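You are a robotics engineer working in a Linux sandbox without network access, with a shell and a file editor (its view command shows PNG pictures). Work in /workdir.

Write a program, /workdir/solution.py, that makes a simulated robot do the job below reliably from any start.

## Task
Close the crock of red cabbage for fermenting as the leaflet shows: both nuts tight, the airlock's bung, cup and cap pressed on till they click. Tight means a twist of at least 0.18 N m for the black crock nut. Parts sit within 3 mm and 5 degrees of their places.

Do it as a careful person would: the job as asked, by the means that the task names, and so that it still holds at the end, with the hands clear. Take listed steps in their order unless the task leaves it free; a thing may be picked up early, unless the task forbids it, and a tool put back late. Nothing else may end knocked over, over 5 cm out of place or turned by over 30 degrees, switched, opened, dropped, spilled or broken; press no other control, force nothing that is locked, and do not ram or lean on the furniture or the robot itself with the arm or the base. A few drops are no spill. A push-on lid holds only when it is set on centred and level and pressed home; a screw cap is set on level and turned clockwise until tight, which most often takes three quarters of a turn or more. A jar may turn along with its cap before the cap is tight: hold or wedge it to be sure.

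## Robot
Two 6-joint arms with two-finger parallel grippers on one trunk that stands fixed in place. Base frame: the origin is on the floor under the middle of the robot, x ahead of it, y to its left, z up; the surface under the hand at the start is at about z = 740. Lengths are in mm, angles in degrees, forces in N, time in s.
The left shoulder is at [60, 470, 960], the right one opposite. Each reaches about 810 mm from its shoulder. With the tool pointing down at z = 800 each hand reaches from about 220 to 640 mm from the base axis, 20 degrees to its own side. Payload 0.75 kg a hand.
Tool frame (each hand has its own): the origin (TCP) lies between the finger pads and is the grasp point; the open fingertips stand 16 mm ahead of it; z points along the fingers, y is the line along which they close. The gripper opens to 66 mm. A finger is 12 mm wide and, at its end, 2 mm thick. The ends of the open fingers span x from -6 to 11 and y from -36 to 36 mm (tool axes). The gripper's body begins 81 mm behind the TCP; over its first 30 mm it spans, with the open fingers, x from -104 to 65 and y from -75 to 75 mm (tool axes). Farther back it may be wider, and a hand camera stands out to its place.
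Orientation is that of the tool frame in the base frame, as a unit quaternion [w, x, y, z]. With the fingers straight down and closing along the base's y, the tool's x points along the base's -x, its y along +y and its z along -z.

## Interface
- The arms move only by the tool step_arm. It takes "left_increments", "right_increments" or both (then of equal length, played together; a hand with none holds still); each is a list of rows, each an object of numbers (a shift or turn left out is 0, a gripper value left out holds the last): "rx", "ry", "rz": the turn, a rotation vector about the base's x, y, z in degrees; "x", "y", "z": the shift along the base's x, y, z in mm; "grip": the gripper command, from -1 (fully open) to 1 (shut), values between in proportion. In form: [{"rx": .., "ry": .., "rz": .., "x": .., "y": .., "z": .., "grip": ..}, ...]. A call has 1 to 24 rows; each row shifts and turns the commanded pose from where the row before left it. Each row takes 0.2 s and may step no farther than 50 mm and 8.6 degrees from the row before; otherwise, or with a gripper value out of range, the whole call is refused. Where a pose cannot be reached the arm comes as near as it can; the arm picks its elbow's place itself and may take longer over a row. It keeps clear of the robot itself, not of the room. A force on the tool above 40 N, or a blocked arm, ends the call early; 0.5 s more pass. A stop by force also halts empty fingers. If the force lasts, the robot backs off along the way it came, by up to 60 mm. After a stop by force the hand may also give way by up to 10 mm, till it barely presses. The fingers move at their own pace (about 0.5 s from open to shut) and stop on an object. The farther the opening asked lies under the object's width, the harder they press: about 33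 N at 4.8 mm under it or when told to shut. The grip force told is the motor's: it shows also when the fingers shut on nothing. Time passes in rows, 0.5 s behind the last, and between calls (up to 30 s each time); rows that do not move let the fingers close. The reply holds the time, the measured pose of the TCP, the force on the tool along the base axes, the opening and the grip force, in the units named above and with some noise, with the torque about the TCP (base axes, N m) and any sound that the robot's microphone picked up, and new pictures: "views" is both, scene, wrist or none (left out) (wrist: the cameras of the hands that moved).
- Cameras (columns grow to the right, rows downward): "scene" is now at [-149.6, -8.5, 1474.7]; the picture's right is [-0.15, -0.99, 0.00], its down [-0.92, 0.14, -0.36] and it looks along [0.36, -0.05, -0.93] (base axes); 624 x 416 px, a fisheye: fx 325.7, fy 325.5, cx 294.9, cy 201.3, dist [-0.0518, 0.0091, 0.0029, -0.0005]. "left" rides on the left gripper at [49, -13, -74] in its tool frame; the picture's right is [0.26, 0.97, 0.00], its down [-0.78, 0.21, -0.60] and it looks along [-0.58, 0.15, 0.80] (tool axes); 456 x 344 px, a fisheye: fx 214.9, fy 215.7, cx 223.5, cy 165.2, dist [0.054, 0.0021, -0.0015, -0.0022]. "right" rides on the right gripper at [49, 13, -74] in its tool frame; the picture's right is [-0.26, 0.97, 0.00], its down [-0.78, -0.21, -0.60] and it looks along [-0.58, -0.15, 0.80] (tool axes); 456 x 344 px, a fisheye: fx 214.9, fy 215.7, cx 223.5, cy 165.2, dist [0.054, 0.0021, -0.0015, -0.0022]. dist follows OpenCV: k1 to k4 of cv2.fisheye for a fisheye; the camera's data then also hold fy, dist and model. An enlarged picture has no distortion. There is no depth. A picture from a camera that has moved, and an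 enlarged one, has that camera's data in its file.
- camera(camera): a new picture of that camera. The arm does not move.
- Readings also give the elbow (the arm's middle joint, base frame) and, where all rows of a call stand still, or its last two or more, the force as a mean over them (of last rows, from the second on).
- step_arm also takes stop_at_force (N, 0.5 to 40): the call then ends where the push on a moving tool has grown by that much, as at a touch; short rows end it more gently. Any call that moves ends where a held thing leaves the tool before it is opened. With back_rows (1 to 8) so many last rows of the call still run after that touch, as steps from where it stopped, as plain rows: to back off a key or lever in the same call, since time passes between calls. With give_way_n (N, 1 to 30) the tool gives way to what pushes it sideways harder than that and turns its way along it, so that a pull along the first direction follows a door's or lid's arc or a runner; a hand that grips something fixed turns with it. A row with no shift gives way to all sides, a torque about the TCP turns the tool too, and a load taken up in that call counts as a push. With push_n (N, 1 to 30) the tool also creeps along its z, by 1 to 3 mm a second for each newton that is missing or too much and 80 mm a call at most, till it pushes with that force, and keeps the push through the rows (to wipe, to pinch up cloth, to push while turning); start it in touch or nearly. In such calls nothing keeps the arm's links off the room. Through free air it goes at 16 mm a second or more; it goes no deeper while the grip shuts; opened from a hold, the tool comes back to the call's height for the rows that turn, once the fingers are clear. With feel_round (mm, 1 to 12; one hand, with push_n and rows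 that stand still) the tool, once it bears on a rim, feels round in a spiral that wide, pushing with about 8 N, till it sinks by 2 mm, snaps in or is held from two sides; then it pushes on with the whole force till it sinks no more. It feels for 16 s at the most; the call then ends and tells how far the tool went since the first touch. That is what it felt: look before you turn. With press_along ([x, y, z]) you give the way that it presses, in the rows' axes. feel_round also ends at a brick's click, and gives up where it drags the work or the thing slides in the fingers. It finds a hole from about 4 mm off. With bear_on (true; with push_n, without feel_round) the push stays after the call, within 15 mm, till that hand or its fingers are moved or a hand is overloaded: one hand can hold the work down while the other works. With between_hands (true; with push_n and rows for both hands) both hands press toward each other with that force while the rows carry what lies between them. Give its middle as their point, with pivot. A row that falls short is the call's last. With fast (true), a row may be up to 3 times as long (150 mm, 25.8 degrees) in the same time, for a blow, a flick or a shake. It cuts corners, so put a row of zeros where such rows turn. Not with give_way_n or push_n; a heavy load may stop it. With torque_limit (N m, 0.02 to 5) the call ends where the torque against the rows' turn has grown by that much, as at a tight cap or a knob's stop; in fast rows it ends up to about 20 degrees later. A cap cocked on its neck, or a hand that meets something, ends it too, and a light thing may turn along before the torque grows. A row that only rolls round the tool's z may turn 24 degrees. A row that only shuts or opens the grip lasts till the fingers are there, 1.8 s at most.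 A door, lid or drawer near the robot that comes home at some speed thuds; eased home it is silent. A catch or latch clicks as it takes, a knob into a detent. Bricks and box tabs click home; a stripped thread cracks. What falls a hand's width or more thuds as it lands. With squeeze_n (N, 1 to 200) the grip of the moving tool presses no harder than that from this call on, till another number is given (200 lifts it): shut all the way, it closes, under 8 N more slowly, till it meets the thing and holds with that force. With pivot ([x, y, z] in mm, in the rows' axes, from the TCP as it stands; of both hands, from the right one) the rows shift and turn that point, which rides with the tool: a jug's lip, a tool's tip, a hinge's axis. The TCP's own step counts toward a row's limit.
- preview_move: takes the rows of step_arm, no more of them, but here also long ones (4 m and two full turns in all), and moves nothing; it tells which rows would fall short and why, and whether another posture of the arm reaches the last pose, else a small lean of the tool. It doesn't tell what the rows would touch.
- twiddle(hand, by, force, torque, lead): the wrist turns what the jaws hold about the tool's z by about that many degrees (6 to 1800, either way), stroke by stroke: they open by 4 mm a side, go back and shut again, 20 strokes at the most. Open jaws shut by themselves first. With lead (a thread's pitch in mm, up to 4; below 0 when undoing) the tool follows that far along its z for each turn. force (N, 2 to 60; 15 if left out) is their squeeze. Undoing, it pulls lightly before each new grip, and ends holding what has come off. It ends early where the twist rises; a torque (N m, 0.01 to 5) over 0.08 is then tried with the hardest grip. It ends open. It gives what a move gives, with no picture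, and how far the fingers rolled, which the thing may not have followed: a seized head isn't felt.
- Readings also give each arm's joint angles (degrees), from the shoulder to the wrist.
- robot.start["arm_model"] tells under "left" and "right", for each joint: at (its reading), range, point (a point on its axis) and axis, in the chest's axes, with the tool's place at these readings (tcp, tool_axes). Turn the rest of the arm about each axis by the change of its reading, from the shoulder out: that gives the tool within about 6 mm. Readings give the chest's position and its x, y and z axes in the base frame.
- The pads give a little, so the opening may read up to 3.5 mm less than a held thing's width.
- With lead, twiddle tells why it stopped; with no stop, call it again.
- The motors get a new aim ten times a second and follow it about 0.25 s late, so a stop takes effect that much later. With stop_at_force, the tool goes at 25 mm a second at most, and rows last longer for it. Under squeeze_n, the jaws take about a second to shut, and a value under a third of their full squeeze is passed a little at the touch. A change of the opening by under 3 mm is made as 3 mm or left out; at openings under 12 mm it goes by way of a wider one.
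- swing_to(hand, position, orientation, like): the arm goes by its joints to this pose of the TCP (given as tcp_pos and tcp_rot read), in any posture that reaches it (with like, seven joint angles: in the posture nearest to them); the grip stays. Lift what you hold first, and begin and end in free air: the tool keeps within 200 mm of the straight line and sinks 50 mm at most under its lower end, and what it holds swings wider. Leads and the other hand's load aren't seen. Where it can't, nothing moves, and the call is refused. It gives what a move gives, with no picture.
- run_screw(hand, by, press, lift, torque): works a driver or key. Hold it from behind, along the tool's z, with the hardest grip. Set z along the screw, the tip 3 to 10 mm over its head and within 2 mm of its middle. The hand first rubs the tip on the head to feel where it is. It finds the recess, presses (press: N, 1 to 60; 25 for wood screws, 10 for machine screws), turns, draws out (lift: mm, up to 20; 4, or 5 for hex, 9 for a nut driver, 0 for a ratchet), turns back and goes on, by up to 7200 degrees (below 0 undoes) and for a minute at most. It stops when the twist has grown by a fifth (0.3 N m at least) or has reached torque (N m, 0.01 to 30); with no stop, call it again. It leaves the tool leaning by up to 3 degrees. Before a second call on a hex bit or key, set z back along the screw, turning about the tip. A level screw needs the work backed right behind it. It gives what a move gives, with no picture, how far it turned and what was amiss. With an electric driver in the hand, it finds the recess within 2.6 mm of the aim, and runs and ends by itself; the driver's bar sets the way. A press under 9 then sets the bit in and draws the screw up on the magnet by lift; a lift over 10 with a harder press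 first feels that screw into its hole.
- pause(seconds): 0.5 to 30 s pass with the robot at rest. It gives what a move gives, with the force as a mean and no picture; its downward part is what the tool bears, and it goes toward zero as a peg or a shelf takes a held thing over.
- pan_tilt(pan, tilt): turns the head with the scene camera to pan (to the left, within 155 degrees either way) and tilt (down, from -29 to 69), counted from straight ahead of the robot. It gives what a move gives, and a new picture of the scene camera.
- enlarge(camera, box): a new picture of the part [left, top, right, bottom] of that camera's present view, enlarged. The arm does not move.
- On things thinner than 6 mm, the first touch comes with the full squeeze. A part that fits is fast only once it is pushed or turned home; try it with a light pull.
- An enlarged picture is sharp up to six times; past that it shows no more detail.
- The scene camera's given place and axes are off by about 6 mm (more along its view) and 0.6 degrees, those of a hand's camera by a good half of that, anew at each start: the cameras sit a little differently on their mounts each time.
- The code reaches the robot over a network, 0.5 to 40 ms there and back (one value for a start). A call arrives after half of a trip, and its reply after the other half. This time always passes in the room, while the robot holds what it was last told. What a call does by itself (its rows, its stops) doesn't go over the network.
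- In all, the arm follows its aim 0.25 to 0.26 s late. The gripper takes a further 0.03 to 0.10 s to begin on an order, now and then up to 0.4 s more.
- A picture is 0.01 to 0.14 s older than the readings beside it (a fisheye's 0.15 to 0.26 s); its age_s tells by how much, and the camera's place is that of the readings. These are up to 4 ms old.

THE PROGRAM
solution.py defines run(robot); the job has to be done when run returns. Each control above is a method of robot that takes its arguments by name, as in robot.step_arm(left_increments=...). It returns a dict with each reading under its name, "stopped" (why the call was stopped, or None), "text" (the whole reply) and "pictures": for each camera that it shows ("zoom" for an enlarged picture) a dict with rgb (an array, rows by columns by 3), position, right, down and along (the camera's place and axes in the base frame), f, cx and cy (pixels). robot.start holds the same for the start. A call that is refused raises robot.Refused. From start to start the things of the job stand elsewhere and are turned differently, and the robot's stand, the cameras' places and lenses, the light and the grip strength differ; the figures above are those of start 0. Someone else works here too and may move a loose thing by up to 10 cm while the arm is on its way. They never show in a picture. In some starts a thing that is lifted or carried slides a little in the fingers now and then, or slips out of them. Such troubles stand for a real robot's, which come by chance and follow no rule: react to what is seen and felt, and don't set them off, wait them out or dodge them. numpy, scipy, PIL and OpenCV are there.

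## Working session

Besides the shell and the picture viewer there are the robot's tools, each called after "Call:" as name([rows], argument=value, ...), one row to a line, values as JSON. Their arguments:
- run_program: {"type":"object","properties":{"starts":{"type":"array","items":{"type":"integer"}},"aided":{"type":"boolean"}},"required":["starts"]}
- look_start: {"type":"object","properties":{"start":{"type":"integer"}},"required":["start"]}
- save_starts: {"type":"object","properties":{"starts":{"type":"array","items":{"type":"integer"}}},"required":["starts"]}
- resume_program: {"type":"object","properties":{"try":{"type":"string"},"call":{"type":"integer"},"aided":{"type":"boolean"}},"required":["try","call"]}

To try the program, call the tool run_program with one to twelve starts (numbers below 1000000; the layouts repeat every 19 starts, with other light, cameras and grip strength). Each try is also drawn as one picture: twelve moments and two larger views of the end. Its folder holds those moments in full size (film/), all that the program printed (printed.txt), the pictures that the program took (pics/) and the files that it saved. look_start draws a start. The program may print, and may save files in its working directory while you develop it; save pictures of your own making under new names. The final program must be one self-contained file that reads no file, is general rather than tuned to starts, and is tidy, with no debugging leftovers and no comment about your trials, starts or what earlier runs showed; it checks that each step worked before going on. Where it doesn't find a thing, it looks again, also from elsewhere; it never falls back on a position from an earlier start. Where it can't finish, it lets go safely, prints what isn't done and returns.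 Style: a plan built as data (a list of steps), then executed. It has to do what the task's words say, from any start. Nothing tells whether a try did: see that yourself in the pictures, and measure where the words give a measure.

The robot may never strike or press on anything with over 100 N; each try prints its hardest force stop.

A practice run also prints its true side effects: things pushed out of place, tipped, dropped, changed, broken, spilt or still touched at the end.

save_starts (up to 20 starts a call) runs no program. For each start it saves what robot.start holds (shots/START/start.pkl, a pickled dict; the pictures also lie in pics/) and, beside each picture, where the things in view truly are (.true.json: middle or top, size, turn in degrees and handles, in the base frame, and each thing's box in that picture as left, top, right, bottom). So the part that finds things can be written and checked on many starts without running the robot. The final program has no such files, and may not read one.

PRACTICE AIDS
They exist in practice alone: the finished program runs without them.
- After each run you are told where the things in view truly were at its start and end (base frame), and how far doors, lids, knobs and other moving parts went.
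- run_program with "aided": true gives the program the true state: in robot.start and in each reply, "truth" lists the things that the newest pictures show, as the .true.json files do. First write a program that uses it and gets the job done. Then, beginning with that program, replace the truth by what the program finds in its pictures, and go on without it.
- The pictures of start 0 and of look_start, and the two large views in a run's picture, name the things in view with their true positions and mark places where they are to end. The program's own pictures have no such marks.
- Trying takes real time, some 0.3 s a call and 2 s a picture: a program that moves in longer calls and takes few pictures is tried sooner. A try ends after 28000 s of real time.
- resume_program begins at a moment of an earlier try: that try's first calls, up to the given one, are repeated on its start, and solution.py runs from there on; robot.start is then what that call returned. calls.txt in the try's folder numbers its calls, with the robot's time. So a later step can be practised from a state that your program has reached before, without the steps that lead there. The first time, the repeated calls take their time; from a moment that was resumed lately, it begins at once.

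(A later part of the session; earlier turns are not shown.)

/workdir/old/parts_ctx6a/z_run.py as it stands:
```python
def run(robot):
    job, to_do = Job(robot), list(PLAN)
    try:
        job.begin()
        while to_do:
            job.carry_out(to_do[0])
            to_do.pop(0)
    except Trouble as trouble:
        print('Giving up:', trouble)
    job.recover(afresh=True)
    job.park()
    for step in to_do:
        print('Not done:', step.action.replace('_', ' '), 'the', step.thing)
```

```bash
cd /workdir; cat parts/d_belief.py parts/e_sight.py
```

```text
# ---------------------------------------------------------------- What is believed, and how surely

class Belief:
    """The joint covariance of all frames' errors. Each frame takes up its own corrections."""

    def __init__(self):
        self.P, self.frames = np.zeros((0, 0)), []

    def enter(self, frame, sigma):
        frame.belief, frame.index = self, len(self.P) + np.arange(len(sigma))
        self.P = np.pad(self.P, (0, len(sigma)))
        self.P[frame.index, frame.index] = np.square(sigma)
        self.frames.append(frame)

    def fade(self, index, kept, added):
        self.P[index] *= kept
        self.P[:, index] *= kept
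        self.P[np.ix_(index, index)] += added

    def correct(self, H, S, y, info):
        """Takes in that H x, of covariance S, is best put at y, given news of the weight `info`."""
        cross = self.P @ H.T
        step = cross @ np.linalg.solve(S, y)
        self.P -= cross @ info @ np.linalg.solve(np.eye(6) + S @ info, cross.T)
        self.P = (self.P + self.P.T) / 2
        for frame in self.frames:
            frame.absorb(step[frame.index])


class Frame:
    """A pose on a parent frame, or in the room."""

    def __init__(self, belief, local, sigma, parent=None):
        self.local, self.parent = local, parent
        belief.enter(self, sigma)

    @property
    def T(self):
        return self.local if self.parent is None else self.parent.T @ self.local

    def absorb(self, step):
        self.local = self.local @ nudge(step)

    def jacobian(self):
        J = np.zeros((6, len(self.belief.P)))
        J[:, self.index] = np.eye(6)
        return J if self.parent is None else J + passed_on(self.local) @ self.parent.jacobian()

    def seen_from(self, other):
        """This frame's pose in the other, and how that hangs on the errors."""
        if other is None:
            return self.T, self.jacobian()
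        local = inv(other.T) @ self.T
        return local, self.jacobian() - passed_on(local) @ other.jacobian()

    def attach(self, parent):
        self.local, J = self.seen_from(parent)
        self.parent, P = parent, self.belief.P
        P[self.index] = J @ P
        P[:, self.index] = P @ J.T

    def spin(self, yaw):
        """Turns the frame about its own z axis, along with its errors."""
        self.local, P = self.local @ turn('z', yaw), self.belief.P
        P[self.index] = passed_on(turn('z', yaw)) @ P[self.index]
        P[:, self.index] = P[:, self.index] @ passed_on(turn('z', yaw)).T

    def doubt(self, sigma):
        """The covariance, in this frame's axes, of shifts and turns with these spreads about the base's axes."""
        R = np.kron(np.eye(2), self.T[:3, :3])
        return R.T @ np.diag(np.square(sigma)) @ R

    def loosen(self, sigma):
        self.belief.fade(self.index, 1, self.doubt(sigma))

    def put(self, local, sigma, parent=None):
        self.local, self.parent = local, parent
        self.belief.fade(self.index, 0, self.doubt(sigma))


class HandFrame:
    """Where a hand truly is, given its readings."""
    SPREAD = np.r_[1, 1, 1, 3, 3, 4,                # the joints' offsets
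                   0, 0.2, 0.3, 1, 1, 0,            # their sag, for each N m
                   [0.004] * 6,                     # the scale of their readings
                   1.5, 1.5, 1.5, 0.2, 0.2, 0.2,    # the place of the shoulder
                   0.8, 0.8, 0.8, 0.2, 0.2, 0.2]    # a rest that changes along the way
    MIDDLE = np.array([0, 30, 70, 0, 60, 0])

    def __init__(self, belief, side, read):
        self.side, self.read, self.load, self.errors = side, read, 0., np.zeros(30)
        belief.enter(self, self.SPREAD)
        self.absorb(0)

    def chain(self, read):
        q = joints(self.side, read)
        terms = np.array([np.ones(6), weight_torques(links(self.side, q), self.load), q - self.MIDDLE])
        at = shift(*shoulder(self.side))
        base = at @ nudge(self.errors[18:24]) @ inv(at)
        return [base @ T for T in links(self.side, q + (terms * self.errors[:18].reshape(3, 6)).sum(0))], terms

    def true(self, read):
        return self.chain(read)[0][-1] @ FLANGE @ nudge(self.errors[24:])

    def reading_for(self, T):
        read = T @ inv(self.T) @ self.read
        for _ in range(3):
            read = read @ inv(self.true(read)) @ T
        return read

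    def absorb(self, step):
        self.errors = self.errors + step
        self.T = self.true(self.read)

    def take_reading(self, read):
        d = difference(self.read, read)
        kept = np.exp(-(norm(d[:3]) + 3 * norm(d[3:])) / 200)
        self.belief.fade(self.index[24:], kept, np.diag((1 - kept ** 2) * self.SPREAD[24:] ** 2))
        self.read = read
        self.absorb(np.r_[np.zeros(24), (kept - 1) * self.errors[24:]])

    def jacobian(self):
        frames, terms = self.chain(self.read)
        by_joint = np.kron(np.eye(2), self.T[:3, :3].T) @ rates(frames, self.T[:3, 3])
        J = np.zeros((6, len(self.belief.P)))
        J[:, self.index] = np.hstack([by_joint * t for t in terms]
                                     + [passed_on(shift(*-shoulder(self.side)) @ self.T), np.eye(6)])
        return J


class Thing(Frame):
    def __init__(self, belief, name, kind):
        super().__init__(belief, np.eye(4), np.zeros(6))
        self.name, self.kind, self.known = name, kind, False
        step = np.clip(max(np.abs(body.v).max() for body in kind.shape) / 16, 4, 20)
        self.cloud = np.concatenate([body.points(step) for body in kind.shape if body.solid])
        self.middle = np.array([0, 0, self.cloud[:, 2].max() / 2])
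        self.radius = norm(self.cloud - self.middle, axis=1).max()
        self.lying = next((tilt for tilt in kind.rests if tilt % 180), 0)

    @property
    def root(self):
        """The lowest thing of the stack that it is part of."""
        return self.parent.root if isinstance(self.parent, Thing) else self

    @property
    def stack(self):
        """The thing and all that lies on it, from the bottom up."""
        riders = [frame for frame in self.belief.frames if isinstance(frame, Thing) and frame.parent is self]
        return sorted([self] + [thing for rider in riders for thing in rider.stack], key=lambda thing: thing.T[2, 3])

    def shape(self, whole):
        """Its bodies, and for the whole stack those of the things on it."""
        return self.kind.shape + [Placed(body, inv(self.T) @ thing.T) for thing in self.stack
                                  if whole and thing is not self for body in thing.kind.shape]

    @property
    def mark(self):
        """The mark of the topmost thing of its stack that covers it."""
        top = [thing for thing in self.stack if thing.kind.mark[2] >= self.kind.mark[2]][-1]
        return (*top.kind.mark[:3], top.kind.mark[3] + top.T[2, 3] - self.T[2, 3])

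    @property
    def centre(self):
        return carry(self.T, self.middle)

    @property
    def tilt(self):
        return angle(self.T[:3, 2], (0, 0, 1))

    def resting(self, xy, tilt=0, yaw=0):
        """Its pose on the table, with its middle over xy."""
        T = turn('z', yaw) @ turn('y', tilt) @ shift(*-self.middle)
        low = min(carry(T, self.cloud)[:, 2].min(), carry(T, [0, 0, 0])[2])
        return shift(*xy[:2], TABLE - low) @ T


# ---------------------------------------------------------------- Looking

GOOD_FIT = 0.42
ON_TABLE = (4, 4, 0.2, 0.1, 0.1, 3)
IN_HAND = (1.5, 1.5, 1.5, 3, 3, 3)
COLOUR_SPREAD = np.array([0.35, 0.12, 0.11])


class Sight:
    """Keeps the belief up to date from the three cameras."""

    def __init__(self, robot):
        self.robot, self.belief, self.lenses = robot, Belief(), robot.start['pictures']
        self.hands, self.cameras, self.mounts, self.widths = {}, {}, {}, {}
        for side in SIDES:
            self.hands[side] = hand = HandFrame(self.belief, side, tool_pose(robot.start, side))
            self.mounts[side] = inv(hand.read) @ camera_pose(self.lenses[side])
            self.cameras[side] = Frame(self.belief, self.mounts[side], (2.5, 2.5, 4.5, 0.3, 0.3, 0.3), hand)
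            self.widths[side] = robot.start[side + '_gripper_width']
        self.cameras['scene'] = Frame(self.belief, camera_pose(self.lenses['scene']), (4, 4, 8, 0.5, 0.5, 0.5))
        self.things = {name: Thing(self.belief, name, kind) for label, kind in KINDS.items()
                       for name in (('left nut', 'right nut') if label == 'nut' else (label,))}
        self.table, self.sounds = None, []

    def ask(self, control, **arguments):
        """Calls the robot, and takes in the sounds and readings of its reply."""
        try:
            reply = getattr(self.robot, control)(**arguments)
        except self.robot.Refused as refusal:
            raise Trouble('%s is refused: %s' % (control, refusal))
        self.sounds += re.findall('[a-z]+', str(reply.get('heard', '')))
        for side, hand in self.hands.items():
            if side + '_tcp_pos' in reply:
                hand.take_reading(tool_pose(reply, side))
                self.widths[side] = reply[side + '_gripper_width']
        return reply

    def known(self, *but):
        return [thing for thing in self.things.values() if thing.known and thing not in but]

    def picture(self, camera, X, margin=6):
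        """An enlarged picture round the points X, or None if they are out of view."""
        lens, X = self.lenses[camera], carry(inv(self.cameras[camera].T), X)
        size = np.array(np.shape(lens['rgb'])[1::-1])
        X = X[X[:, 2] > 0.5 * norm(X, axis=1)]
        if not len(X):
            return None
        uv = fisheye_pixel(lens, X)
        half = np.maximum(np.ptp(uv, axis=0) / 2 + margin, max(size[0] / 11, 42 * lens['f'] / norm(X.mean(0))))
        middle = (uv.min(0) + uv.max(0)) / 2
        low, high = np.maximum(middle - half, 0), np.minimum(middle + half, size)
        if (high - low).min() < 30:
            return None
        pic = Picture(self.ask('enlarge', camera=camera, box=[int(v) for v in (*low, *high)])['pictures']['zoom'])
        if camera in SIDES:
            self.hands[camera].take_reading(pic.T @ inv(self.mounts[camera]))
        return pic

    def in_the_way(self, camera, thing, whole):
        """The shapes, with their poses in the camera, that lie before or behind the thing, farthest first."""
        back = inv(self.cameras[camera].T)
        bodies = [(other.kind.shape, back @ other.T, other.middle, other.radius)
                  for other in self.known(*thing.stack if whole else [thing])]
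        for side, hand in self.hands.items():
            bodies.append((fingers(self.widths[side] - 0.5), back @ hand.T, (0, 0, -35), 90))
            if side != camera:
                bodies.append((HAND_BODY, back @ hand.T, (0, 0, -130), 130))
                bodies.append(([FOREARM], back @ hand.chain(hand.read)[0][2], (150, 0, 0), 160))
        at = carry(back, thing.centre)

        def width(X, radius):
            return np.degrees(np.arcsin(radius / norm(X))) if norm(X) > radius else 180
        bodies.sort(key=lambda body: -norm(carry(body[1], body[2])))
        return [(shape, where) for shape, where, middle, radius in bodies for X in [carry(where, middle)]
                if angle(X, at) < width(X, radius) + width(at, thing.radius + 15)]

    def blur_of(self, where, size):
        """The covariance of what one picture gets wrong about a shape, however many edge points it has."""
        eye = inv(where)[:3, 3]
        S = np.diag([0.1 ** 2 + (norm(eye) / 3000) ** 2] * 3 + [0.1 ** 2 + (8 / size) ** 2] * 3)
        S[:3, :3] += np.outer(eye, eye) * (0.002 + 0.1 / size) ** 2
        return S

    def observe(self, pic, camera, thing, doubt=None, whole=False):
        """Fits the thing, or its whole stack, in the picture, and believes a good fit. It may have moved by `doubt`."""
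        if pic is None:
            return False
        where, H = thing.seen_from(self.cameras[camera])
        S = H @ self.belief.P @ H.T + self.blur_of(where, thing.radius)
        shape, others = thing.shape(whole), self.in_the_way(camera, thing, whole)
        fit = fit_shape(pic, shape, where, S, others)
        if doubt is not None and fit.quality < 0.8:
            wider = fit_shape(pic, shape, where, S + thing.doubt(doubt), others)
            self.last_args = (pic, shape, where, S, thing.doubt(doubt), others, wider.quality) #DEV
            if wider.quality > max(1.2 * fit.quality + 0.04, GOOD_FIT):
                fit, S = wider, S + thing.doubt(doubt)
                thing.loosen(doubt)
        if fit.quality > GOOD_FIT:
            self.belief.correct(H, S, fit.nudge, fit.info)
        self.last_fit = fit #DEV
        return fit.quality > GOOD_FIT

    def look(self, camera, thing, doubt=None, whole=False):
        """Takes a picture of the thing, and tells whether it is about where it is believed."""
        return self.observe(self.picture(camera, carry(thing.T, thing.cloud[::5])), camera, thing, doubt, whole)

    def expect(self, camera, thing):
        if not self.look(camera, thing, ON_TABLE):
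            raise Trouble('the %s is not where it was' % thing.name)

    def see_fingers(self, side):
        """Learns from the fingertips how the hand's camera sits on its mount."""
        camera, width = self.cameras[side], self.widths[side]
        tips = carry(self.hands[side].T, list(product((-12, 18), (-width / 2 - 14, width / 2 + 14), (-8, 16))))
        pic, where = self.picture(side, tips), inv(camera.local)
        H = np.zeros((6, len(self.belief.P)))
        H[:, camera.index] = -passed_on(where)
        S = H @ self.belief.P @ H.T + np.diag([0.15] * 6) ** 2
        fit = fit_shape(pic, fingers(width), where, S)
        if fit.quality > GOOD_FIT:
            self.belief.correct(H, S, fit.nudge, fit.info)
        return fit.quality > GOOD_FIT

    def overview(self):
        """A picture of all that the arms reach, and its colours against the table's. It also finds the table."""
        pic = self.picture('scene', list(product((230, 800), (-560, 560), (TABLE,))))
        rgb = cv2.GaussianBlur(pic.rgb, (0, 0), 1)
        green = cv2.morphologyEx(np.uint8(rgb[..., 1] > 1.04 * rgb[..., ::2].max(-1) + 2), cv2.MORPH_OPEN,
                                 np.ones((5, 5)))
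        count, labels, stats, _ = cv2.connectedComponentsWithStats(green)
        if count < 2:
            raise Trouble('the table is not in view')
        top = labels == 1 + stats[1:, cv2.CC_STAT_AREA].argmax()
        if self.table is None:
            corners = self.on_plane(pic, cv2.convexHull(np.argwhere(top)[:, ::-1].astype(np.int32))[:, 0], TABLE)
            self.table = cv2.boxPoints(cv2.minAreaRect(corners[:, :2].astype(np.float32)))
        log = np.log(rgb + 12)
        log -= np.median(log[top], 0)
        return pic, np.stack([log.mean(-1), log[..., 0] - log[..., 1], log[..., 2] - log[..., 1]], -1)

    def on_plane(self, pic, uv, z):
        T = self.cameras['scene'].T
        rays = np.c_[(uv - pic.c) / pic.f, np.ones(len(uv))] @ T[:3, :3].T
        return T[:3, 3] + rays * (z - T[2, 3]) / rays[:, 2:]

    def inside_table(self, xy):
        """How far a point lies inside the table's edge."""
        return cv2.pointPolygonTest(self.table, (float(xy[0]), float(xy[1])), True)

    def spots(self, pic, colours, thing):
        """Up to three places where the overview shows a patch of the thing's colour and size."""
        colour, inner, outer, height = thing.mark
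        cell = max(2.5, outer / 16)
        grid = np.stack(np.meshgrid(np.arange(150, 950, cell), np.arange(-750, 750, cell), [TABLE + height]), -1)[:, :, 0]
        alike = np.exp(-0.5 * (((colours - colour) / COLOUR_SPREAD) ** 2).sum(-1)).astype(np.float32)
        camera = self.cameras['scene'].T
        plan = pic.sample(pic.pixel(carry(inv(camera), grid)), alike)
        half = int((1.6 * outer + 4) / cell)
        r = np.hypot(*np.mgrid[-half:half + 1, -half:half + 1]) * cell
        patch = (r >= inner) & (r <= outer)
        round_it = ((r > 1.2 * outer + 2) & (r < 1.6 * outer + 4)) | (r < inner - 18)
        score = cv2.filter2D(plan, -1, patch / patch.sum() - 0.8 * round_it / round_it.sum())
        peaks = (score == cv2.dilate(score, np.ones((half, half)))) & (score > 0.1)
        twins = [other for other in self.known(*thing.stack) if norm((np.array(other.kind.mark[0]) - colour) / COLOUR_SPREAD) < 2]
        found = []
        for value, X in sorted(zip(score[peaks], grid[peaks]), key=lambda peak: -peak[0]):
            behind = self.on_plane(pic, pic.pixel(carry(inv(camera), [X])), TABLE + 1)
            taken = any(body.hides(carry(inv(other.T), behind), carry(inv(other.T), camera[:3, 3]))[0]
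                        for other in twins for body in other.kind.shape if body.drawn)
            if self.inside_table(X) > -20 and not taken and not any(norm(other.centre - X) < 16 for other in twins):
                found.append((value, X))
        return [(value, X) for value, X in found[:3] if value > 0.55 * found[0][0]]

    def find(self, thing, pic, colours):
        """Looks for the thing all over the table, in every way that it may lie."""
        kind, camera, tried = thing.kind, self.cameras['scene'], []
        thing.known = False
        for value, X in self.spots(pic, colours, thing):
            zoom = self.picture('scene', np.r_[circle(8), [[0, 0, 0.7], [0, 0, -0.7]]] * (thing.radius + 12) + X)
            for tilt in kind.rests if zoom else ():
                lying = 0 < tilt < 180
                for yaw in range(0, 360 if lying else kind.period or 1, 30 if kind.period != 360 else 90):
                    T, leans = thing.resting(X, tilt, yaw), thing.name == 'cup'
                    sigma = np.r_[[4 + thing.radius / 10] * 2, 3 if leans else 0.2, [6 if leans else 0.2] * 2,
                                  14 if lying or kind.period else 0.1]
                    thing.put(T, sigma)
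                    where, H = thing.seen_from(camera)
                    S = H @ self.belief.P @ H.T + self.blur_of(where, thing.radius)
                    fit = fit_shape(zoom, thing.shape(True), where, S, self.in_the_way('scene', thing, True))
                    tried.append((fit.quality + 0.3 * value - 0.03 * (tilt > 0), T, sigma, H, S, fit, zoom))
        if tried:
            _, T, sigma, H, S, fit, zoom = max(tried, key=lambda entry: entry[0])
            if fit.quality > GOOD_FIT:
                thing.put(T, sigma)
                self.belief.correct(H, S, fit.nudge, fit.info)
                thing.known = True
        return thing.known


def tool_pose(reply, side):
    return pose(Rotation.from_quat(np.roll(reply[side + '_tcp_rot'], -1)).as_matrix(), reply[side + '_tcp_pos'])
```

```bash
cd /workdir; cat parts/f_arm.py parts/g_choose.py
```

```text
# ---------------------------------------------------------------- Keeping clear

class Hand:
    """The hand's bulk at an opening, with what it holds. All but the fingertips keep a wider berth."""

    def __init__(self, width, held=None):
        self.blocks = fingers(width) + HAND_BODY
        berth = [0, 2, 6] * 2 + [8] * len(HAND_BODY)
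        if held is not None:
            low, high = held.cloud.min(0), held.cloud.max(0)
            self.blocks.append(Block(carry(held.local, list(product(*zip(low, high))))))
            berth.append(0)
        self.planes = np.concatenate([block.planes - [0, 0, 0, gap] for block, gap in zip(self.blocks, berth)])
        self.firsts = np.cumsum([0] + [len(block.planes) for block in self.blocks[:-1]])
        self.corners = np.concatenate([block.v for block in self.blocks])
        self.berth = np.repeat(berth, 8)

    def room(self, T, cloud):
        """The least gap to the table, the robot's deck and the points of the cloud."""
        corners = carry(T, self.corners)
        gap = (np.minimum(corners[:, 2] - TABLE, ROBOT_DECK.distance(corners) - 6) - self.berth).min()
        X = carry(inv(T), cloud[((cloud > corners.min(0) - 40) & (cloud < corners.max(0) + 40)).all(1)])
        if len(X):
            gap = min(gap, np.maximum.reduceat(self.planes[:, :3] @ X.T + self.planes[:, 3:], self.firsts).min())
        return gap


def cloud_of(things):
    return np.concatenate([carry(thing.T, thing.cloud) for thing in things] + [np.zeros((0, 3))])


# ---------------------------------------------------------------- Moving an arm

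class Arm:
    """Moves one hand to true poses. The aim (the command, as joint angles) allows for droop and friction."""
    FRICTION = np.array([0.12, 1.05, 0.3, 0.12, 0.12, 0.12])
    SCATTER = np.array([0.04, 0.3, 0.5, 0.15, 0.3, 0.15])
    SOFTNESS = np.array([0.45, 0.32, 0.12, 2, 1, 5])
    REACH = 585

    def __init__(self, sight, side):
        self.sight, self.side, self.frame, self.reply = sight, side, sight.hands[side], sight.robot.start
        self.robot = sight.robot #DEV
        self.aim, self.droop, self.held = self.q, np.array([0, 0.5, 0.2, 0, 0, 0]), None
        self.home = shift(270, 490 * SIDES[side], 1070) @ pointing(0, 10)

    @property
    def q(self):
        return joints(self.side, self.frame.read)

    @property
    def T(self):
        return self.frame.T

    @property
    def width(self):
        return self.sight.widths[self.side]

    def joints_for(self, T):
        return joints(self.side, self.frame.reading_for(T))

    @property
    def parked(self):
        return norm(difference(self.T, self.home)[:3]) < 40

    @property
    def push(self):
        return self.reply[self.side + '_force'][2]

    def send(self, rows, **options):
        for first in range(0, len(rows), 24):
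            self.reply = self.sight.ask('step_arm', **{self.side + '_increments': rows[first:first + 24]}, **options)
            if self.reply['stopped']:
                break
        return self.reply['stopped']

    def aim_at(self, aims, stride=40, rest=1, **options):
        """Leads the command through these joint angles."""
        poses, rows = [forward(self.side, aim) for aim in [self.aim, *aims]], []
        for A, B in zip(poses, poses[1:]):
            d = difference(A, B)
            count = int(max(norm(d[:3]) / stride, norm(d[3:]) / 8)) + 1
            rows += [dict(zip(('x', 'y', 'z', 'rx', 'ry', 'rz'), map(float, d / count)))] * count
        stopped = self.send(rows + [{'x': 0}] * rest, **options)
        self.aim = aims[-1]
        if stopped:
            self.aim = self.q
            raise Trouble('the %s arm was stopped: %s' % (self.side, stopped))

    def follow(self, path, rest=1):
        """Runs through these joint angles in free air."""
        aims, last = [], self.q
        lead = np.clip(self.aim + self.droop - last, -self.FRICTION, self.FRICTION)
        for q in path:
            moves = np.abs(q - last) > self.SCATTER
            lead = np.where(moves, self.FRICTION * np.sign(q - last), lead)
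            aims += [q + lead] if aims else [last + lead, q + lead]
            last = np.where(moves, q, last)
        self.aim_at(list(aims - self.droop), rest=rest)
        lead = self.aim + self.droop - self.q
        self.droop -= lead - np.clip(lead, -self.FRICTION, self.FRICTION)

    def anchor(self):
        """Makes sure that the robot's command is the aim: an error in it would swing round with every roll."""
        T = forward(self.side, self.aim)
        self.sight.ask('swing_to', hand=self.side, position=T[:3, 3].tolist(),
                       orientation=np.roll(Rotation.from_matrix(T[:3, :3]).as_quat(), 1).tolist(),
                       like=list(self.reply[self.side + '_joint angles']))

    def miss(self, T):
        """The shift and turn from the hand's pose to T, at the foot of what it holds."""
        foot = np.eye(4) if self.held is None else self.held.local
        return difference(self.T @ foot, T @ foot)

    def aside(self, T):
        return norm(self.miss(T)[[0, 1, 5]])

    def askew(self, T):
        return norm(self.miss(T)[3:5])

    def mend(self, T, height=False):
        """Joint steps that bring the hand over T, or to its height too. The shoulder rests, as it would stick."""
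        J = rates(self.frame.chain(self.frame.read)[0], (self.held or self).T[:3, 3])
        weighed = J.T * [1, 1, 0.5 * height, 0.5, 0.5, 2]
        sloth = np.diag([0.1, 1e4, 0.1 if height else 1e4, 0.1, 0.1, 0.1])
        return np.linalg.solve(weighed @ J + sloth, weighed @ self.miss(T))

    def steer(self, T, down=0., gain=0.6, rest=0):
        """Leads the command so far down, and by a share of what the hand lies aside of T."""
        self.aim_at([self.aim + gain * self.mend(T) + self.joints_for(shift(z=-down) @ self.T) - self.q], rest=rest)
        if VERBOSE > 1: print('  steer', self.robot.n, -self.miss(T), self.q[1:3], self.reply[self.side + '_force']) #DEV

    def line_up(self, T, tolerance):
        for _ in range(7):
            if self.aside(T) < tolerance:
                break
            self.steer(T)

    def lower(self, T, pace=3., force=7.):
        """Goes straight down to T; tells whether it bears on something before."""
        heights, pushes = [-self.miss(T)[2]], []
        for _ in range(int(max(heights[0], 0) / pace) + 12):
            if heights[-1] < 1:
                break
            self.steer(T, np.clip(0.7 * heights[-1], 1, pace))
            heights.append(-self.miss(T)[2])
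            pushes.append(self.push)
            if len(pushes) > 2 and np.mean(pushes[-2:]) > force and heights[-3] - heights[-1] < 0.6 * pace:
                return True
        return False

    def relax(self):
        self.aim_at([self.q - self.droop])

    def press(self, T, done):
        """Pushes straight down ever harder, keeping over T, until it is done or the push is firm. Then it eases off."""
        pushes = [0, 0]
        while len(pushes) < 30 and np.mean(pushes[-2:]) < 33 and not done():
            J = rates(self.frame.chain(self.frame.read)[0], self.held.T[:3, 3])
            try:
                self.aim_at([self.aim - 2.5 * self.SOFTNESS * np.degrees(J[2]) / 1000 + 0.3 * self.mend(T)], rest=0)
            except Trouble:
                break
            pushes.append(self.push)
            print('  press', self.robot.n, -self.miss(T), self.reply[self.side + '_force'], self.width) #DEV
        self.relax()

    def line(self, A, B, pace):
        d = difference(A, B)
        count = int(max(norm(d[:3]) / pace, norm(d[3:]) / 5)) + 1
        return [self.joints_for(between(A, B, (k + 1) / count)) for k in range(count)]

    def move(self, T, tolerance=3, pace=12):
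        """Goes straight to T, and corrects until it is there."""
        for _ in range(6):
            self.follow(self.line(self.T, T, pace))
            miss = difference(self.T, T)
            if norm(miss[:3] * [1, 1, 0.6]) < tolerance and norm(miss[3:]) < tolerance:
                break
        return miss

    def sink(self, T):
        """Comes down to T in one go, which leaves the joints' slack taken up for going on down."""
        self.follow(self.line(self.T, T, 6))

    def rise(self, height, tolerance=8):
        self.move(self.within_reach(shift(z=height) @ self.T), tolerance, 8)

    def within_reach(self, T):
        wrist = T[:3, 3] - 200 * T[:3, 2] - shoulder(self.side)
        excess = max(0, norm(wrist[:2]) - np.sqrt(max(self.REACH ** 2 - wrist[2] ** 2, 0)))
        return shift(*-excess * unit(wrist[:2])) @ T

    def travel(self, T, tolerance=6):
        """Goes up, across and down to T, as low as is clear of all things."""
        self.anchor()
        hand, cloud = Hand(self.width, self.held), cloud_of(self.sight.known(self.held))
        need = min(25, hand.room(self.T, cloud) + 4, hand.room(T, cloud) + 4)
        for height in range(760, 1200, 30):
            A, B = [self.within_reach(shift(z=max(0, height - P[2, 3])) @ P) for P in (self.T, T)]
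            qa, qb = self.joints_for(A), self.joints_for(B)
            count = int(max(np.abs(qb - qa).max() / 4, norm(B[:3, 3] - A[:3, 3]) / 22)) + 1
            across = qa + (qb - qa) * (0.5 - 0.5 * np.cos(np.linspace(0, np.pi, count + 1)[1:, None]))
            if all(hand.room(self.frame.true(forward(self.side, q)), cloud) > max(need, 12) for q in across):
                break
        self.follow(self.line(self.T, A, 15) + list(across) + self.line(B, T, 15), rest=2)
        miss = difference(self.T, T)
        if norm(miss[:3]) > tolerance:
            miss = self.move(T, tolerance)
        if norm(miss[:3]) > 20:
            raise Trouble('the %s hand falls short by %.0f mm' % (self.side, norm(miss[:3])))

    def grips(self, thing):
        return -2 < thing.kind.grip.width - self.width < thing.kind.grip.give

    @property
    def squashes(self):
        """Whether the held thing is pressed out of the shape by which it is known."""
        return self.width < self.held.kind.grip.width - 3.5 and not self.held.kind.grip.offset

    def hold(self, thing):
        self.held, self.frame.load = thing, thing.kind.mass if thing else 0
        self.frame.absorb(0)
        if thing:
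            thing.attach(self.frame)

    def open(self, width):
        self.send([{'grip': float(np.clip(1 - width / 33, -1, 1))}, {'x': 0}])

    def release(self):
        """Opens as wide as there is room for."""
        cloud, widths = cloud_of(self.sight.known(self.held)), np.minimum(self.width + np.array([30, 22, 16, 12]), OPEN)
        self.open(next((width for width in widths if Hand(width).room(self.T, cloud) > 2), self.width + 9))
        self.hold(None)

    def shut(self, squeeze=200):
        self.send([{'grip': 1}] + [{'x': 0}] * 3, squeeze_n=squeeze)

    def park(self):
        if not self.parked:
            self.travel(self.home, 20)


# ---------------------------------------------------------------- Choosing arm and grasp

LEANS = np.arange(-75, 76, 7.5)
YAWS = np.arange(0, 360, 15)
OPEN = 66
Way = namedtuple('Way', 'cost side grasp goal')


def grasps(grip):
    """The hand's poses on a thing, by hold, lean and yaw."""
    pad = shift(-2.8, 0, grip.depth - 16)
    holds = [[shift(0, side * grip.offset, height) @ pointing(0, lean) @ pad for lean in LEANS]
             for height in grip.heights for side in ((1, -1) if grip.offset else (0,))]
    return np.array([turn('z', yaw) for yaw in YAWS]) @ np.array(holds)[:, :, None]


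def posture_costs(side, poses, lift):
    """How awkward it is to come down on each of these poses from `lift` above. A stretched arm is unsteady."""
    flat = poses.reshape(-1, 4, 4)
    low, high = joints(side, flat), joints(side, shift(z=lift) @ flat)
    costs = strain(low) + 0.5 * strain(high) + (low[:, 3] / 120) ** 2 + (low[:, 5] / 200) ** 2
    costs += (np.maximum(70 - low[:, 2], 0) / 17) ** 2
    return costs.reshape(poses.shape[:-2])


def room_costs(poses, costs, hand, cloud):
    """Adds how tight it is for the hand at each pose."""
    costs = costs.copy()
    for k in map(tuple, np.argwhere(np.isfinite(costs))):
        gap = hand.room(poses[k], cloud)
        if gap > 0.3:
            gap = min(gap, hand.room(shift(z=35) @ poses[k], cloud))
        costs[k] += 4 / (gap + 0.5) if gap > 0.3 else np.inf
    return costs


def opening(grip):
    return min(OPEN, grip.width + 14)


class Chooser:
    """Finds the hand and grasp that take a thing to its goal, if need be by way of a stop on the table."""

    def __init__(self, sight, thing, goal, lift):
        self.sight, self.thing, self.goal, self.grip = sight, thing, goal, thing.kind.grip
        self.grasps, self.cloud = grasps(self.grip), cloud_of(sight.known(thing))
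        self.level = np.eye(4) if thing.kind.period else turn('z', heading(thing.T[2, :2]))
        self.picks = self.costs(thing.T @ self.level, 50, opening(self.grip))
        self.puts = self.costs(goal, lift, self.grip.width + 7)
        for costs in self.puts.values():
            costs += (LEANS[:, None] / 40) ** 2

    def costs(self, T, lift, width=None):
        """For each hand, what each grasp costs on the thing at T. Without a width, room is not minded."""
        poses, found = T @ self.grasps, {}
        for side in SIDES:
            costs = posture_costs(side, poses, lift) + 6 * poses[..., 2, 1] ** 2
            if width:
                cloud = np.r_[self.cloud, carry(T, self.thing.cloud)]
                costs = room_costs(poses, costs, Hand(width), cloud)
            found[side] = costs
        return found

    def hop(self, picks, puts, goal):
        """The best way from a pick to a put with one hold."""
        ways = []
        for side in SIDES:
            put = puts[side]
            if self.thing.kind.period:
                total = picks[side] + np.minimum(put, np.roll(put, len(YAWS) // 2, -1))
            else:
                total = picks[side] + put.min(-1, keepdims=True)
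            best = np.unravel_index(total.argmin(), total.shape)
            ways.append(Way(total[best], side, self.level @ self.grasps[best], goal))
        return min(ways, key=lambda way: way.cost)

    def stops(self):
        """Free places on the table, with each way that the thing may be turned there."""
        thing, lying = self.thing, self.thing.tilt > 45
        yaws = range(0, 360, 45) if lying else range(0, thing.kind.period or 1, 30)
        reach = norm((thing.cloud - thing.middle)[:, :3 if lying else 2], axis=1).max()
        for xy in product(range(320, 680, 50), range(-325, 326, 50)):
            if self.sight.inside_table(xy) > 0.7 * reach + 20 and norm(self.cloud[:, :2] - xy, axis=1).min() > reach + 18:
                yield from (thing.resting(xy, thing.lying if lying else 0, yaw) for yaw in yaws)

    def by_stop(self, T, width=None):
        there = self.costs(T, 50, width)
        first = self.hop(self.picks, there, T)
        return first._replace(cost=first.cost + self.hop(there, self.puts, self.goal).cost)

    def best(self):
        way = self.hop(self.picks, self.puts, self.goal)
        if way.cost > 6.5:
            likely = sorted(map(self.by_stop, self.stops()), key=lambda stop: stop.cost)[:24:3]
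            way = min([way] + [self.by_stop(stop.goal, opening(self.grip)) for stop in likely], key=lambda w: w.cost)
        if not np.isfinite(way.cost):
            raise Trouble('no grasp reaches the ' + self.thing.name)
        return way
```

```bash
cd /workdir; cat parts/g_wind.py parts/h_work.py parts/z_run.py
```

```text
# ---------------------------------------------------------------- Turning a nut

class Winder:
    """Turns a nut clockwise in strokes about its stud. The shoulder rests, as it would stick where it turns back."""
    GAP, PITCH, SNUG = 42, 1.0, 0.22
    SHARES = np.linspace(0, 1, 13)

    def __init__(self, sight, arms, nut, seat):
        self.sight, self.nut, self.seat = sight, nut, seat
        self.home, self.bias, self.share, self.excess = self.place, np.zeros(6), 0, 0
        hand, cloud = Hand(self.GAP), cloud_of(sight.known(nut))
        for self.lean, self.arm in product(range(0, 55, 3), arms):
            self.half = min(75, np.degrees(np.arccos(1 - 14 / max(14, 200 * np.sin(np.radians(self.lean))))))
            middle = self.arm.joints_for(self.hand_at(self.home, 0.7 * self.half, self.lean))
            if middle[2] > 52:
                self.plan(middle[1])
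                if np.isfinite(strain(self.path)).all() and min(hand.room(T, cloud) for T in self.poses) > 0:
                    return
        raise Trouble('no hand can turn the ' + nut.name)

    @property
    def place(self):
        return np.r_[self.nut.centre[:2], (self.nut.parent.T @ self.seat)[2, 3] + 14]

    @property
    def gap(self):
        """How far the nut stands over its seat."""
        return self.nut.local[2, 3] - self.seat[2, 3]

    def hand_at(self, place, yaw, lean):
        azimuth = heading(self.home - shoulder(self.arm.side))
        return shift(*place) @ pointing(azimuth + yaw, lean) @ shift(-2.8, 0, -10.5)

    def plan(self, level):
        """Lays out a stroke with the shoulder at this angle. It draws the nut a little toward where it first was."""
        pull, self.poses = np.clip(0.5 * (self.home - self.place), -1.2, 1.2), []
        for share in self.SHARES:
            at, yaw, lean = self.place + share * pull, self.half * (1 - 2 * share), self.lean
            for _ in range(3):
                a, b = [self.arm.joints_for(self.hand_at(at, yaw, lean + more))[1] for more in (0, 1)]
                lean -= np.clip((a - level) / (b - a), -6, 6)
            self.poses.append(self.hand_at(at, yaw, lean))
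        self.path = np.array([self.arm.joints_for(T) for T in self.poses])

    def aims(self, start, end):
        """The commands from one share of the stroke to another."""
        way = np.clip(np.gradient(self.path, axis=0) / 0.15, -1, 1) * (1 if end > start else -1)
        aims = self.path + way * Arm.FRICTION + self.bias
        aims[:, 1] = self.arm.aim[1]
        return list(interp1d(self.SHARES, aims, axis=0)(np.linspace(start, end, int(11.9 * abs(end - start)) + 2)))

    def look(self):
        sight, side = self.sight, self.arm.side
        pic = sight.picture(side, carry(self.nut.T, self.nut.cloud), 45)
        sight.observe(pic, side, self.nut.root, ON_TABLE, True)
        if not sight.observe(pic, side, self.nut, IN_HAND):
            raise Trouble('the %s is not where it was' % self.nut.name)

    def approach(self):
        arm = self.arm
        arm.open(self.GAP)
        arm.travel(arm.within_reach(shift(z=40) @ self.poses[0]))
        self.look()
        self.plan(self.path[0, 1])
        arm.move(arm.within_reach(shift(z=35) @ self.poses[0]), 4)
        arm.sink(shift(z=14) @ self.poses[0])
        arm.line_up(self.poses[0], 1.5)
        arm.lower(self.poses[0], 5)
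        arm.aim_at([arm.aim - [0, 0.6, 0, 0, 0, 0]])

    def grip(self, squeeze):
        """Swings back, and grips the nut where it is now seen."""
        arm = self.arm
        if self.share:
            arm.aim_at(self.aims(self.share, 0), rest=0)
        self.look()
        self.plan(arm.q[1])
        for _ in range(5):
            if norm(arm.miss(self.poses[0])[:3] * [1, 1, 0.4]) < 1:
                break
            arm.aim_at([arm.aim + 0.6 * arm.mend(self.poses[0], True)], rest=0)
        self.bias += arm.aim - self.aims(0, 0)[0]
        arm.shut(squeeze)

    def stroke(self, squeeze, pace, enough):
        """Turns in steps of `pace` degrees. Tells whether the twists beyond a snug one have summed up to enough."""
        arm, shares = self.arm, np.linspace(0, 1, int(2 * self.half / pace) + 2)
        self.grip(squeeze)
        twists = []
        for start, self.share in zip(shares, shares[1:]):
            arm.aim_at(self.aims(start, self.share)[int(start > 0):], rest=0)
            self.twist = arm.reply[arm.side + '_ft_torque'][2]
            twists.append(self.twist)
            self.excess = max(0, self.excess + self.twist - self.SNUG)
            if self.excess > enough:
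                break
        print('  stroke', self.sight.robot.n, 'gap %.1f' % self.gap, 'drift', (self.place - self.home)[:2].round(1), twists, arm.width) #DEV
        arm.open(self.GAP)
        self.nut.absorb(np.r_[0, 0, -self.PITCH * self.share * self.half / 180, 0, 0, 0])
        self.nut.loosen((0, 0, 0.2, 0, 0, 0))
        self.nut.parent.loosen((1.5, 1.5, 0, 0, 0, 1))
        return self.excess > enough

    def run_down(self):
        if not any(self.gap < 0.9 or self.stroke(20, 40, 0.08) for _ in range(int(2000 / self.half))):
            raise Trouble('the %s does not go down its stud' % self.nut.name)

    def tighten(self):
        if not any(self.stroke(200, 8, 0.33) for _ in range(int(500 / self.half))) or self.gap > 1.8:
            raise Trouble('the %s does not get tight' % self.nut.name)


# ---------------------------------------------------------------- The job

# The thing goes onto another, to a seat in that one's frame. The heights count from the seat: at `entry` it begins
# to go in; it is let go at `drop`, or else lowered till it bears, which is at `stop` before it is turned or pressed.
Step = namedtuple('Step', 'action thing onto seat entry drop stop', defaults=(0, 0, 0))
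LEFT_STUD, RIGHT_STUD = shift(STUD, 0, 119.3), shift(-STUD, 0, 119.3)
PLAN = [
    Step('lay', 'press', 'crock', shift(z=55), entry=52),
    Step('lay', 'weight', 'press', shift(z=5.07), entry=37, drop=6),
    Step('lay', 'gasket', 'crock', shift(z=100.7), entry=6, drop=5.5),
    Step('lay', 'lid', 'crock', shift(z=109.3), entry=23.4),
    Step('screw_on', 'left nut', 'crock', LEFT_STUD, entry=13.4, stop=6),
    Step('screw_on', 'right nut', 'crock', RIGHT_STUD, entry=13.4, stop=6),
    Step('tighten', 'right nut', 'crock', RIGHT_STUD),
    Step('tighten', 'left nut', 'crock', LEFT_STUD),
    Step('tighten', 'right nut', 'crock', RIGHT_STUD),
    Step('press_home', 'bung', 'lid', shift(z=14.9), entry=13.1, stop=8),
    Step('press_home', 'cup', 'bung', shift(z=8), entry=16, stop=6),
    Step('lay', 'float', 'cup', shift(z=28), entry=34, drop=13),
    Step('press_home', 'cap', 'cup', shift(z=52.5), entry=9.5, stop=3),
]


class Job:
    def __init__(self, robot):
        self.robot, self.sight = robot, Sight(robot)
        self.things = self.sight.things
        self.arms = {side: Arm(self.sight, side) for side in SIDES}
        self.seat = self.origin = self.winder = None

    def parts(self, step):
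        return self.things[step.thing], self.things[step.onto]

    # Finding things

    def begin(self):
        """Finds everything, and learns how the arms and cameras lie from their readings."""
        self.park()
        self.sight.cameras['scene'].local = camera_pose(self.sight.ask('pan_tilt', pan=0, tilt=48)['pictures']['scene'])
        self.survey()
        for arm in self.arms.values():
            for width in (24, OPEN):
                arm.open(width)
                self.sight.see_fingers(arm.side)
            self.calibrate(arm)

    def calibrate(self, arm):
        crock, sign = self.things['crock'], SIDES[arm.side]
        for back, aside, height, azimuth, lean in ((150, 150, 1010, -40, 15), (130, 60, 960, -75, 25),
                                                   (170, 40, 930, -10, 10), (60, 130, 940, -40, -10)):
            T = shift(crock.T[0, 3] - back, crock.T[1, 3] + sign * aside, height) @ pointing(sign * azimuth, lean)
            arm.travel(arm.within_reach(T), 20)
            pic = self.sight.picture(arm.side, carry(self.sight.cameras[arm.side].T, circle(8) + [0, 0, 0.9]), 0)
            for thing in sorted(self.sight.known(self.things['leaflet']), key=lambda thing: -thing.radius):
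                self.sight.observe(pic, arm.side, thing)
        arm.park()

    def park(self):
        if self.winder:
            self.winder.arm.rise(50)
        self.winder = None
        for arm in self.arms.values():
            arm.park()

    def survey(self):
        """With the arms out of the way, checks where everything is, and looks for what isn't there."""
        self.park()
        sight = self.sight
        pic, colours = sight.overview()
        for thing in self.things.values():
            if thing.parent is None and not (thing.known and (sight.observe(pic, 'scene', thing, ON_TABLE, True)
                                                              or sight.look('scene', thing, ON_TABLE, True))):
                sight.find(thing, pic, colours)
        crock = self.things['crock']
        if crock.known and crock.T[1, 0] < 0:
            crock.spin(180)

    # Taking things up and putting them down

    def fetch(self, step):
        """Gives the arm that holds the thing in a way fit for the step."""
        thing, onto = self.parts(step)
        for _ in range(4):
            self.survey()
            if not (thing.known and onto.root.known):
                raise Trouble('the %s is not found' % (onto.root if thing.known else thing).name)
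            for arm in self.arms.values():
                if arm.held is thing:
                    return arm
            goal = shift(z=step.drop) @ onto.T @ step.seat
            way = Chooser(self.sight, thing, goal, step.entry - step.drop + 12).best()
            arm = self.arms[way.side]
            self.pick(arm, thing, way.grasp)
            if way.goal is goal:
                return arm
            self.set_down(arm, way.goal)
        raise Trouble('no hold on the %s fits' % thing.name)

    def pick(self, arm, thing, grasp):
        grip, sight = thing.kind.grip, self.sight
        arm.open(opening(grip))
        arm.travel(arm.within_reach(shift(z=55) @ thing.T @ grasp))
        sight.expect(arm.side, thing)
        arm.move(arm.within_reach(shift(z=50) @ thing.T @ grasp), 5)
        arm.sink(shift(z=24) @ thing.T @ grasp)
        sight.expect(arm.side, thing)
        arm.line_up(thing.T @ grasp, 1.5)
        arm.lower(thing.T @ grasp, 6)
        sight.expect(arm.side, thing)
        arm.line_up(thing.T @ grasp, 0.8)
        arm.shut()
        print('gripped', thing.name, arm.width, arm.reply[arm.side + '_grip_force']) #DEV
        if not arm.grips(thing):
            raise Trouble('the %s is not between the fingers' % thing.name)
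        if self.clicked():
            raise Trouble('the %s has clicked home in the grip' % thing.name)
        self.origin = thing.T
        arm.hold(thing)
        thing.loosen(IN_HAND)
        arm.rise(45)
        if not arm.squashes:
            sight.look(arm.side, thing, np.multiply(IN_HAND, 3))

    def let_go(self, arm, onto=None):
        """Opens the hand and draws it up. Tells whether the thing is seen to stay."""
        thing = arm.held
        arm.release()
        thing.attach(onto)
        thing.loosen((1, 1, 5, 1, 1, 1))
        if onto:
            onto.root.loosen((1.5, 1.5, 0, 0, 0, 1))
        seen = []
        for height in (25, 40):
            arm.rise(height)
            seen.append(self.sight.look(arm.side, thing, IN_HAND))
        print('laid', thing.name, difference(np.eye(4), thing.local), seen) #DEV
        return any(seen)

    def set_down(self, arm, goal):
        T = goal @ inv(arm.held.local)
        arm.travel(arm.within_reach(shift(z=30) @ T))
        arm.lower(shift(z=-8) @ T, 5)
        arm.relax()
        self.let_go(arm)

    # Setting a thing onto another

    def best_turn(self, arm, step):
        """Of the turns about its axis that leave the thing the same on its seat, the handiest."""
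        thing, onto = self.parts(step)
        turns = np.array([turn('z', yaw) for yaw in range(0, 360, thing.kind.period or 10)])
        poses = shift(z=step.drop) @ onto.T @ step.seat @ turns @ inv(thing.local)
        costs = posture_costs(arm.side, poses, step.entry - step.drop + 12)
        roomy = room_costs(poses, costs, Hand(arm.width + 4), cloud_of(self.sight.known(thing)))
        return turns[(roomy if np.isfinite(roomy.min()) else costs).argmin()]

    def over(self, step, height):
        """The hand's pose that holds the thing so high over its seat."""
        thing, onto = self.parts(step)
        return onto.T @ shift(z=height) @ self.seat @ inv(thing.local)

    def check(self, arm, step):
        """Looks again where the held thing and the one that takes it are."""
        thing, onto = self.parts(step)
        if not arm.grips(thing):
            raise Trouble('the %s has slipped out of the fingers' % thing.name)
        sight, seen = self.sight, []
        looks = [] if arm.squashes else [(thing, IN_HAND, False)]
        looks += [(onto.root, ON_TABLE, True)] + [(onto, IN_HAND, False)] * (onto is not onto.root)
        pic = sight.picture('scene', cloud_of([thing, onto.root]))
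        for target, doubt, whole in looks:
            fits = [sight.observe(pic, 'scene', target, doubt, whole), sight.look(arm.side, target, doubt, whole)]
            seen += fits * (target is not thing)
        print('offset', difference(onto.T @ self.seat, thing.T), seen) #DEV
        if not any(seen):
            raise Trouble('the %s is not where it was' % onto.name)

    def sits(self, step, height, tilt=5):
        """Whether the thing is centred and level over its seat, and no more than so high."""
        thing, onto = self.parts(step)
        T = inv(onto.T @ step.seat) @ thing.T
        return norm(T[:2, 3]) < 3.5 and T[2, 3] < height + 3 and angle(T[:3, 2], (0, 0, 1)) < tilt

    def insert(self, step, tilt=5):
        """Fetches the thing and lowers it into its place. Gives the arm, which still holds it."""
        arm = self.fetch(step)
        self.seat = step.seat @ self.best_turn(arm, step)
        arm.travel(arm.within_reach(self.over(step, step.entry + 40)))
        for tries in range(5):
            self.check(arm, step)
            if arm.aside(self.over(step, 0)) > 4:
                arm.move(arm.within_reach(self.over(step, step.entry + 40)), 4)
            arm.sink(self.over(step, step.entry + 18))
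            self.check(arm, step)
            arm.line_up(self.over(step, 0), 1.5)
            arm.lower(self.over(step, step.entry + 7))
            self.check(arm, step)
            if arm.askew(self.over(step, 0)) < tilt / 2 + tries / 2:
                arm.line_up(self.over(step, 0), 0.5)
                if arm.lower(self.over(step, step.drop or -6), 2.5):
                    arm.relax()
                self.check(arm, step)
                if self.clicked() or self.sits(step, step.drop + step.stop, tilt):
                    return arm
            arm.move(arm.within_reach(self.over(step, step.entry + 40)), 4)
        raise Trouble('the %s does not go into its place' % step.thing)

    def leave(self, arm, step, height=0):
        """Lets go, and sees that the thing sits. What can't be made out there is looked for all over the table."""
        thing, onto = self.parts(step)
        if not self.let_go(arm, onto):
            self.park()
            left_at = thing.local
            if not (self.sight.look('scene', thing, IN_HAND) or self.sight.find(thing, *self.sight.overview())):
                thing.put(shift(z=-step.drop) @ left_at, IN_HAND, onto)
                thing.known = True
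        if not self.sits(step, height):
            thing.attach(None)
            raise Trouble('the %s does not sit in its place' % thing.name)

    # The actions of the plan

    def lay(self, step):
        thing, onto = self.parts(step)
        self.leave(self.insert(step), step)
        level = shift(*thing.local[:2, 3]) @ step.seat @ turn('z', heading(thing.local[:2, 0]))
        thing.put(level, (0.7, 0.7, 0.3, 0.3, 0.3, 0.5), onto)

    def screw_on(self, step):
        thing, onto = self.parts(step)
        if thing.parent is not onto:
            self.leave(self.insert(step), step, step.stop)
        self.wind(step).run_down()

    def tighten(self, step):
        self.wind(step).tighten()

    def wind(self, step):
        """Gives a winder whose hand is ready at the step's nut."""
        if not (self.winder and self.winder.nut.name == step.thing):
            self.survey()
            self.winder = Winder(self.sight, self.arms.values(), self.things[step.thing], step.seat)
            print('winder', self.winder.arm.side, self.winder.lean, self.winder.half) #DEV
            self.winder.approach()
        return self.winder

    def clicked(self):
        return [sound for sound in self.sight.sounds if sound in ('snap', 'click', 'pop')][-1:] in (['snap'], ['click'])

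    def press_home(self, step):
        thing, onto = self.parts(step)
        if not self.clicked():
            arm = self.insert(step, 3.5)
            arm.press(self.over(step, 0), self.clicked)
            self.let_go(arm, onto)
        if not self.clicked():
            thing.attach(None)
            raise Trouble('the %s has not clicked' % step.thing)
        thing.put(step.seat, (0.3, 0.3, 0.3, 0.4, 0.4, 0.1), onto)

    # Carrying out the plan

    def carry_out(self, step):
        self.sight.sounds.clear()
        self.persist(lambda: getattr(self, step.action)(step))

    def persist(self, action):
        for tries in range(7):
            try:
                if tries:
                    self.recover(afresh=tries % 2 == 0)
                return action()
            except Trouble as trouble:
                print('Trouble:', trouble)
        raise Trouble('too many tries')

    def recover(self, afresh):
        """Draws the hands back. To begin afresh, it puts what they still hold back where it came from."""
        self.winder = None
        for arm in self.arms.values():
            thing = arm.held
            if not thing or self.clicked() or not arm.grips(thing):
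                arm.release()
                if thing:
                    thing.attach(None)
                    thing.known = self.clicked()
            if not arm.parked:
                arm.rise(50)
            if arm.held and afresh:
                self.set_down(arm, self.origin)

    def withdraw(self):
        self.recover(afresh=True)
        self.park()


def run(robot):
    job, to_do = Job(robot), list(PLAN)
    try:
        job.persist(job.begin)
        while to_do:
            job.carry_out(to_do[0])
            to_do.pop(0)
    except Trouble as trouble:
        print('Giving up:', trouble)
    try:
        job.persist(job.withdraw)
    except Trouble:
        print('Not done: take the hands clear')
    for step in to_do:
        print('Not done:', step.action.replace('_', ' '), 'the', step.thing)
```

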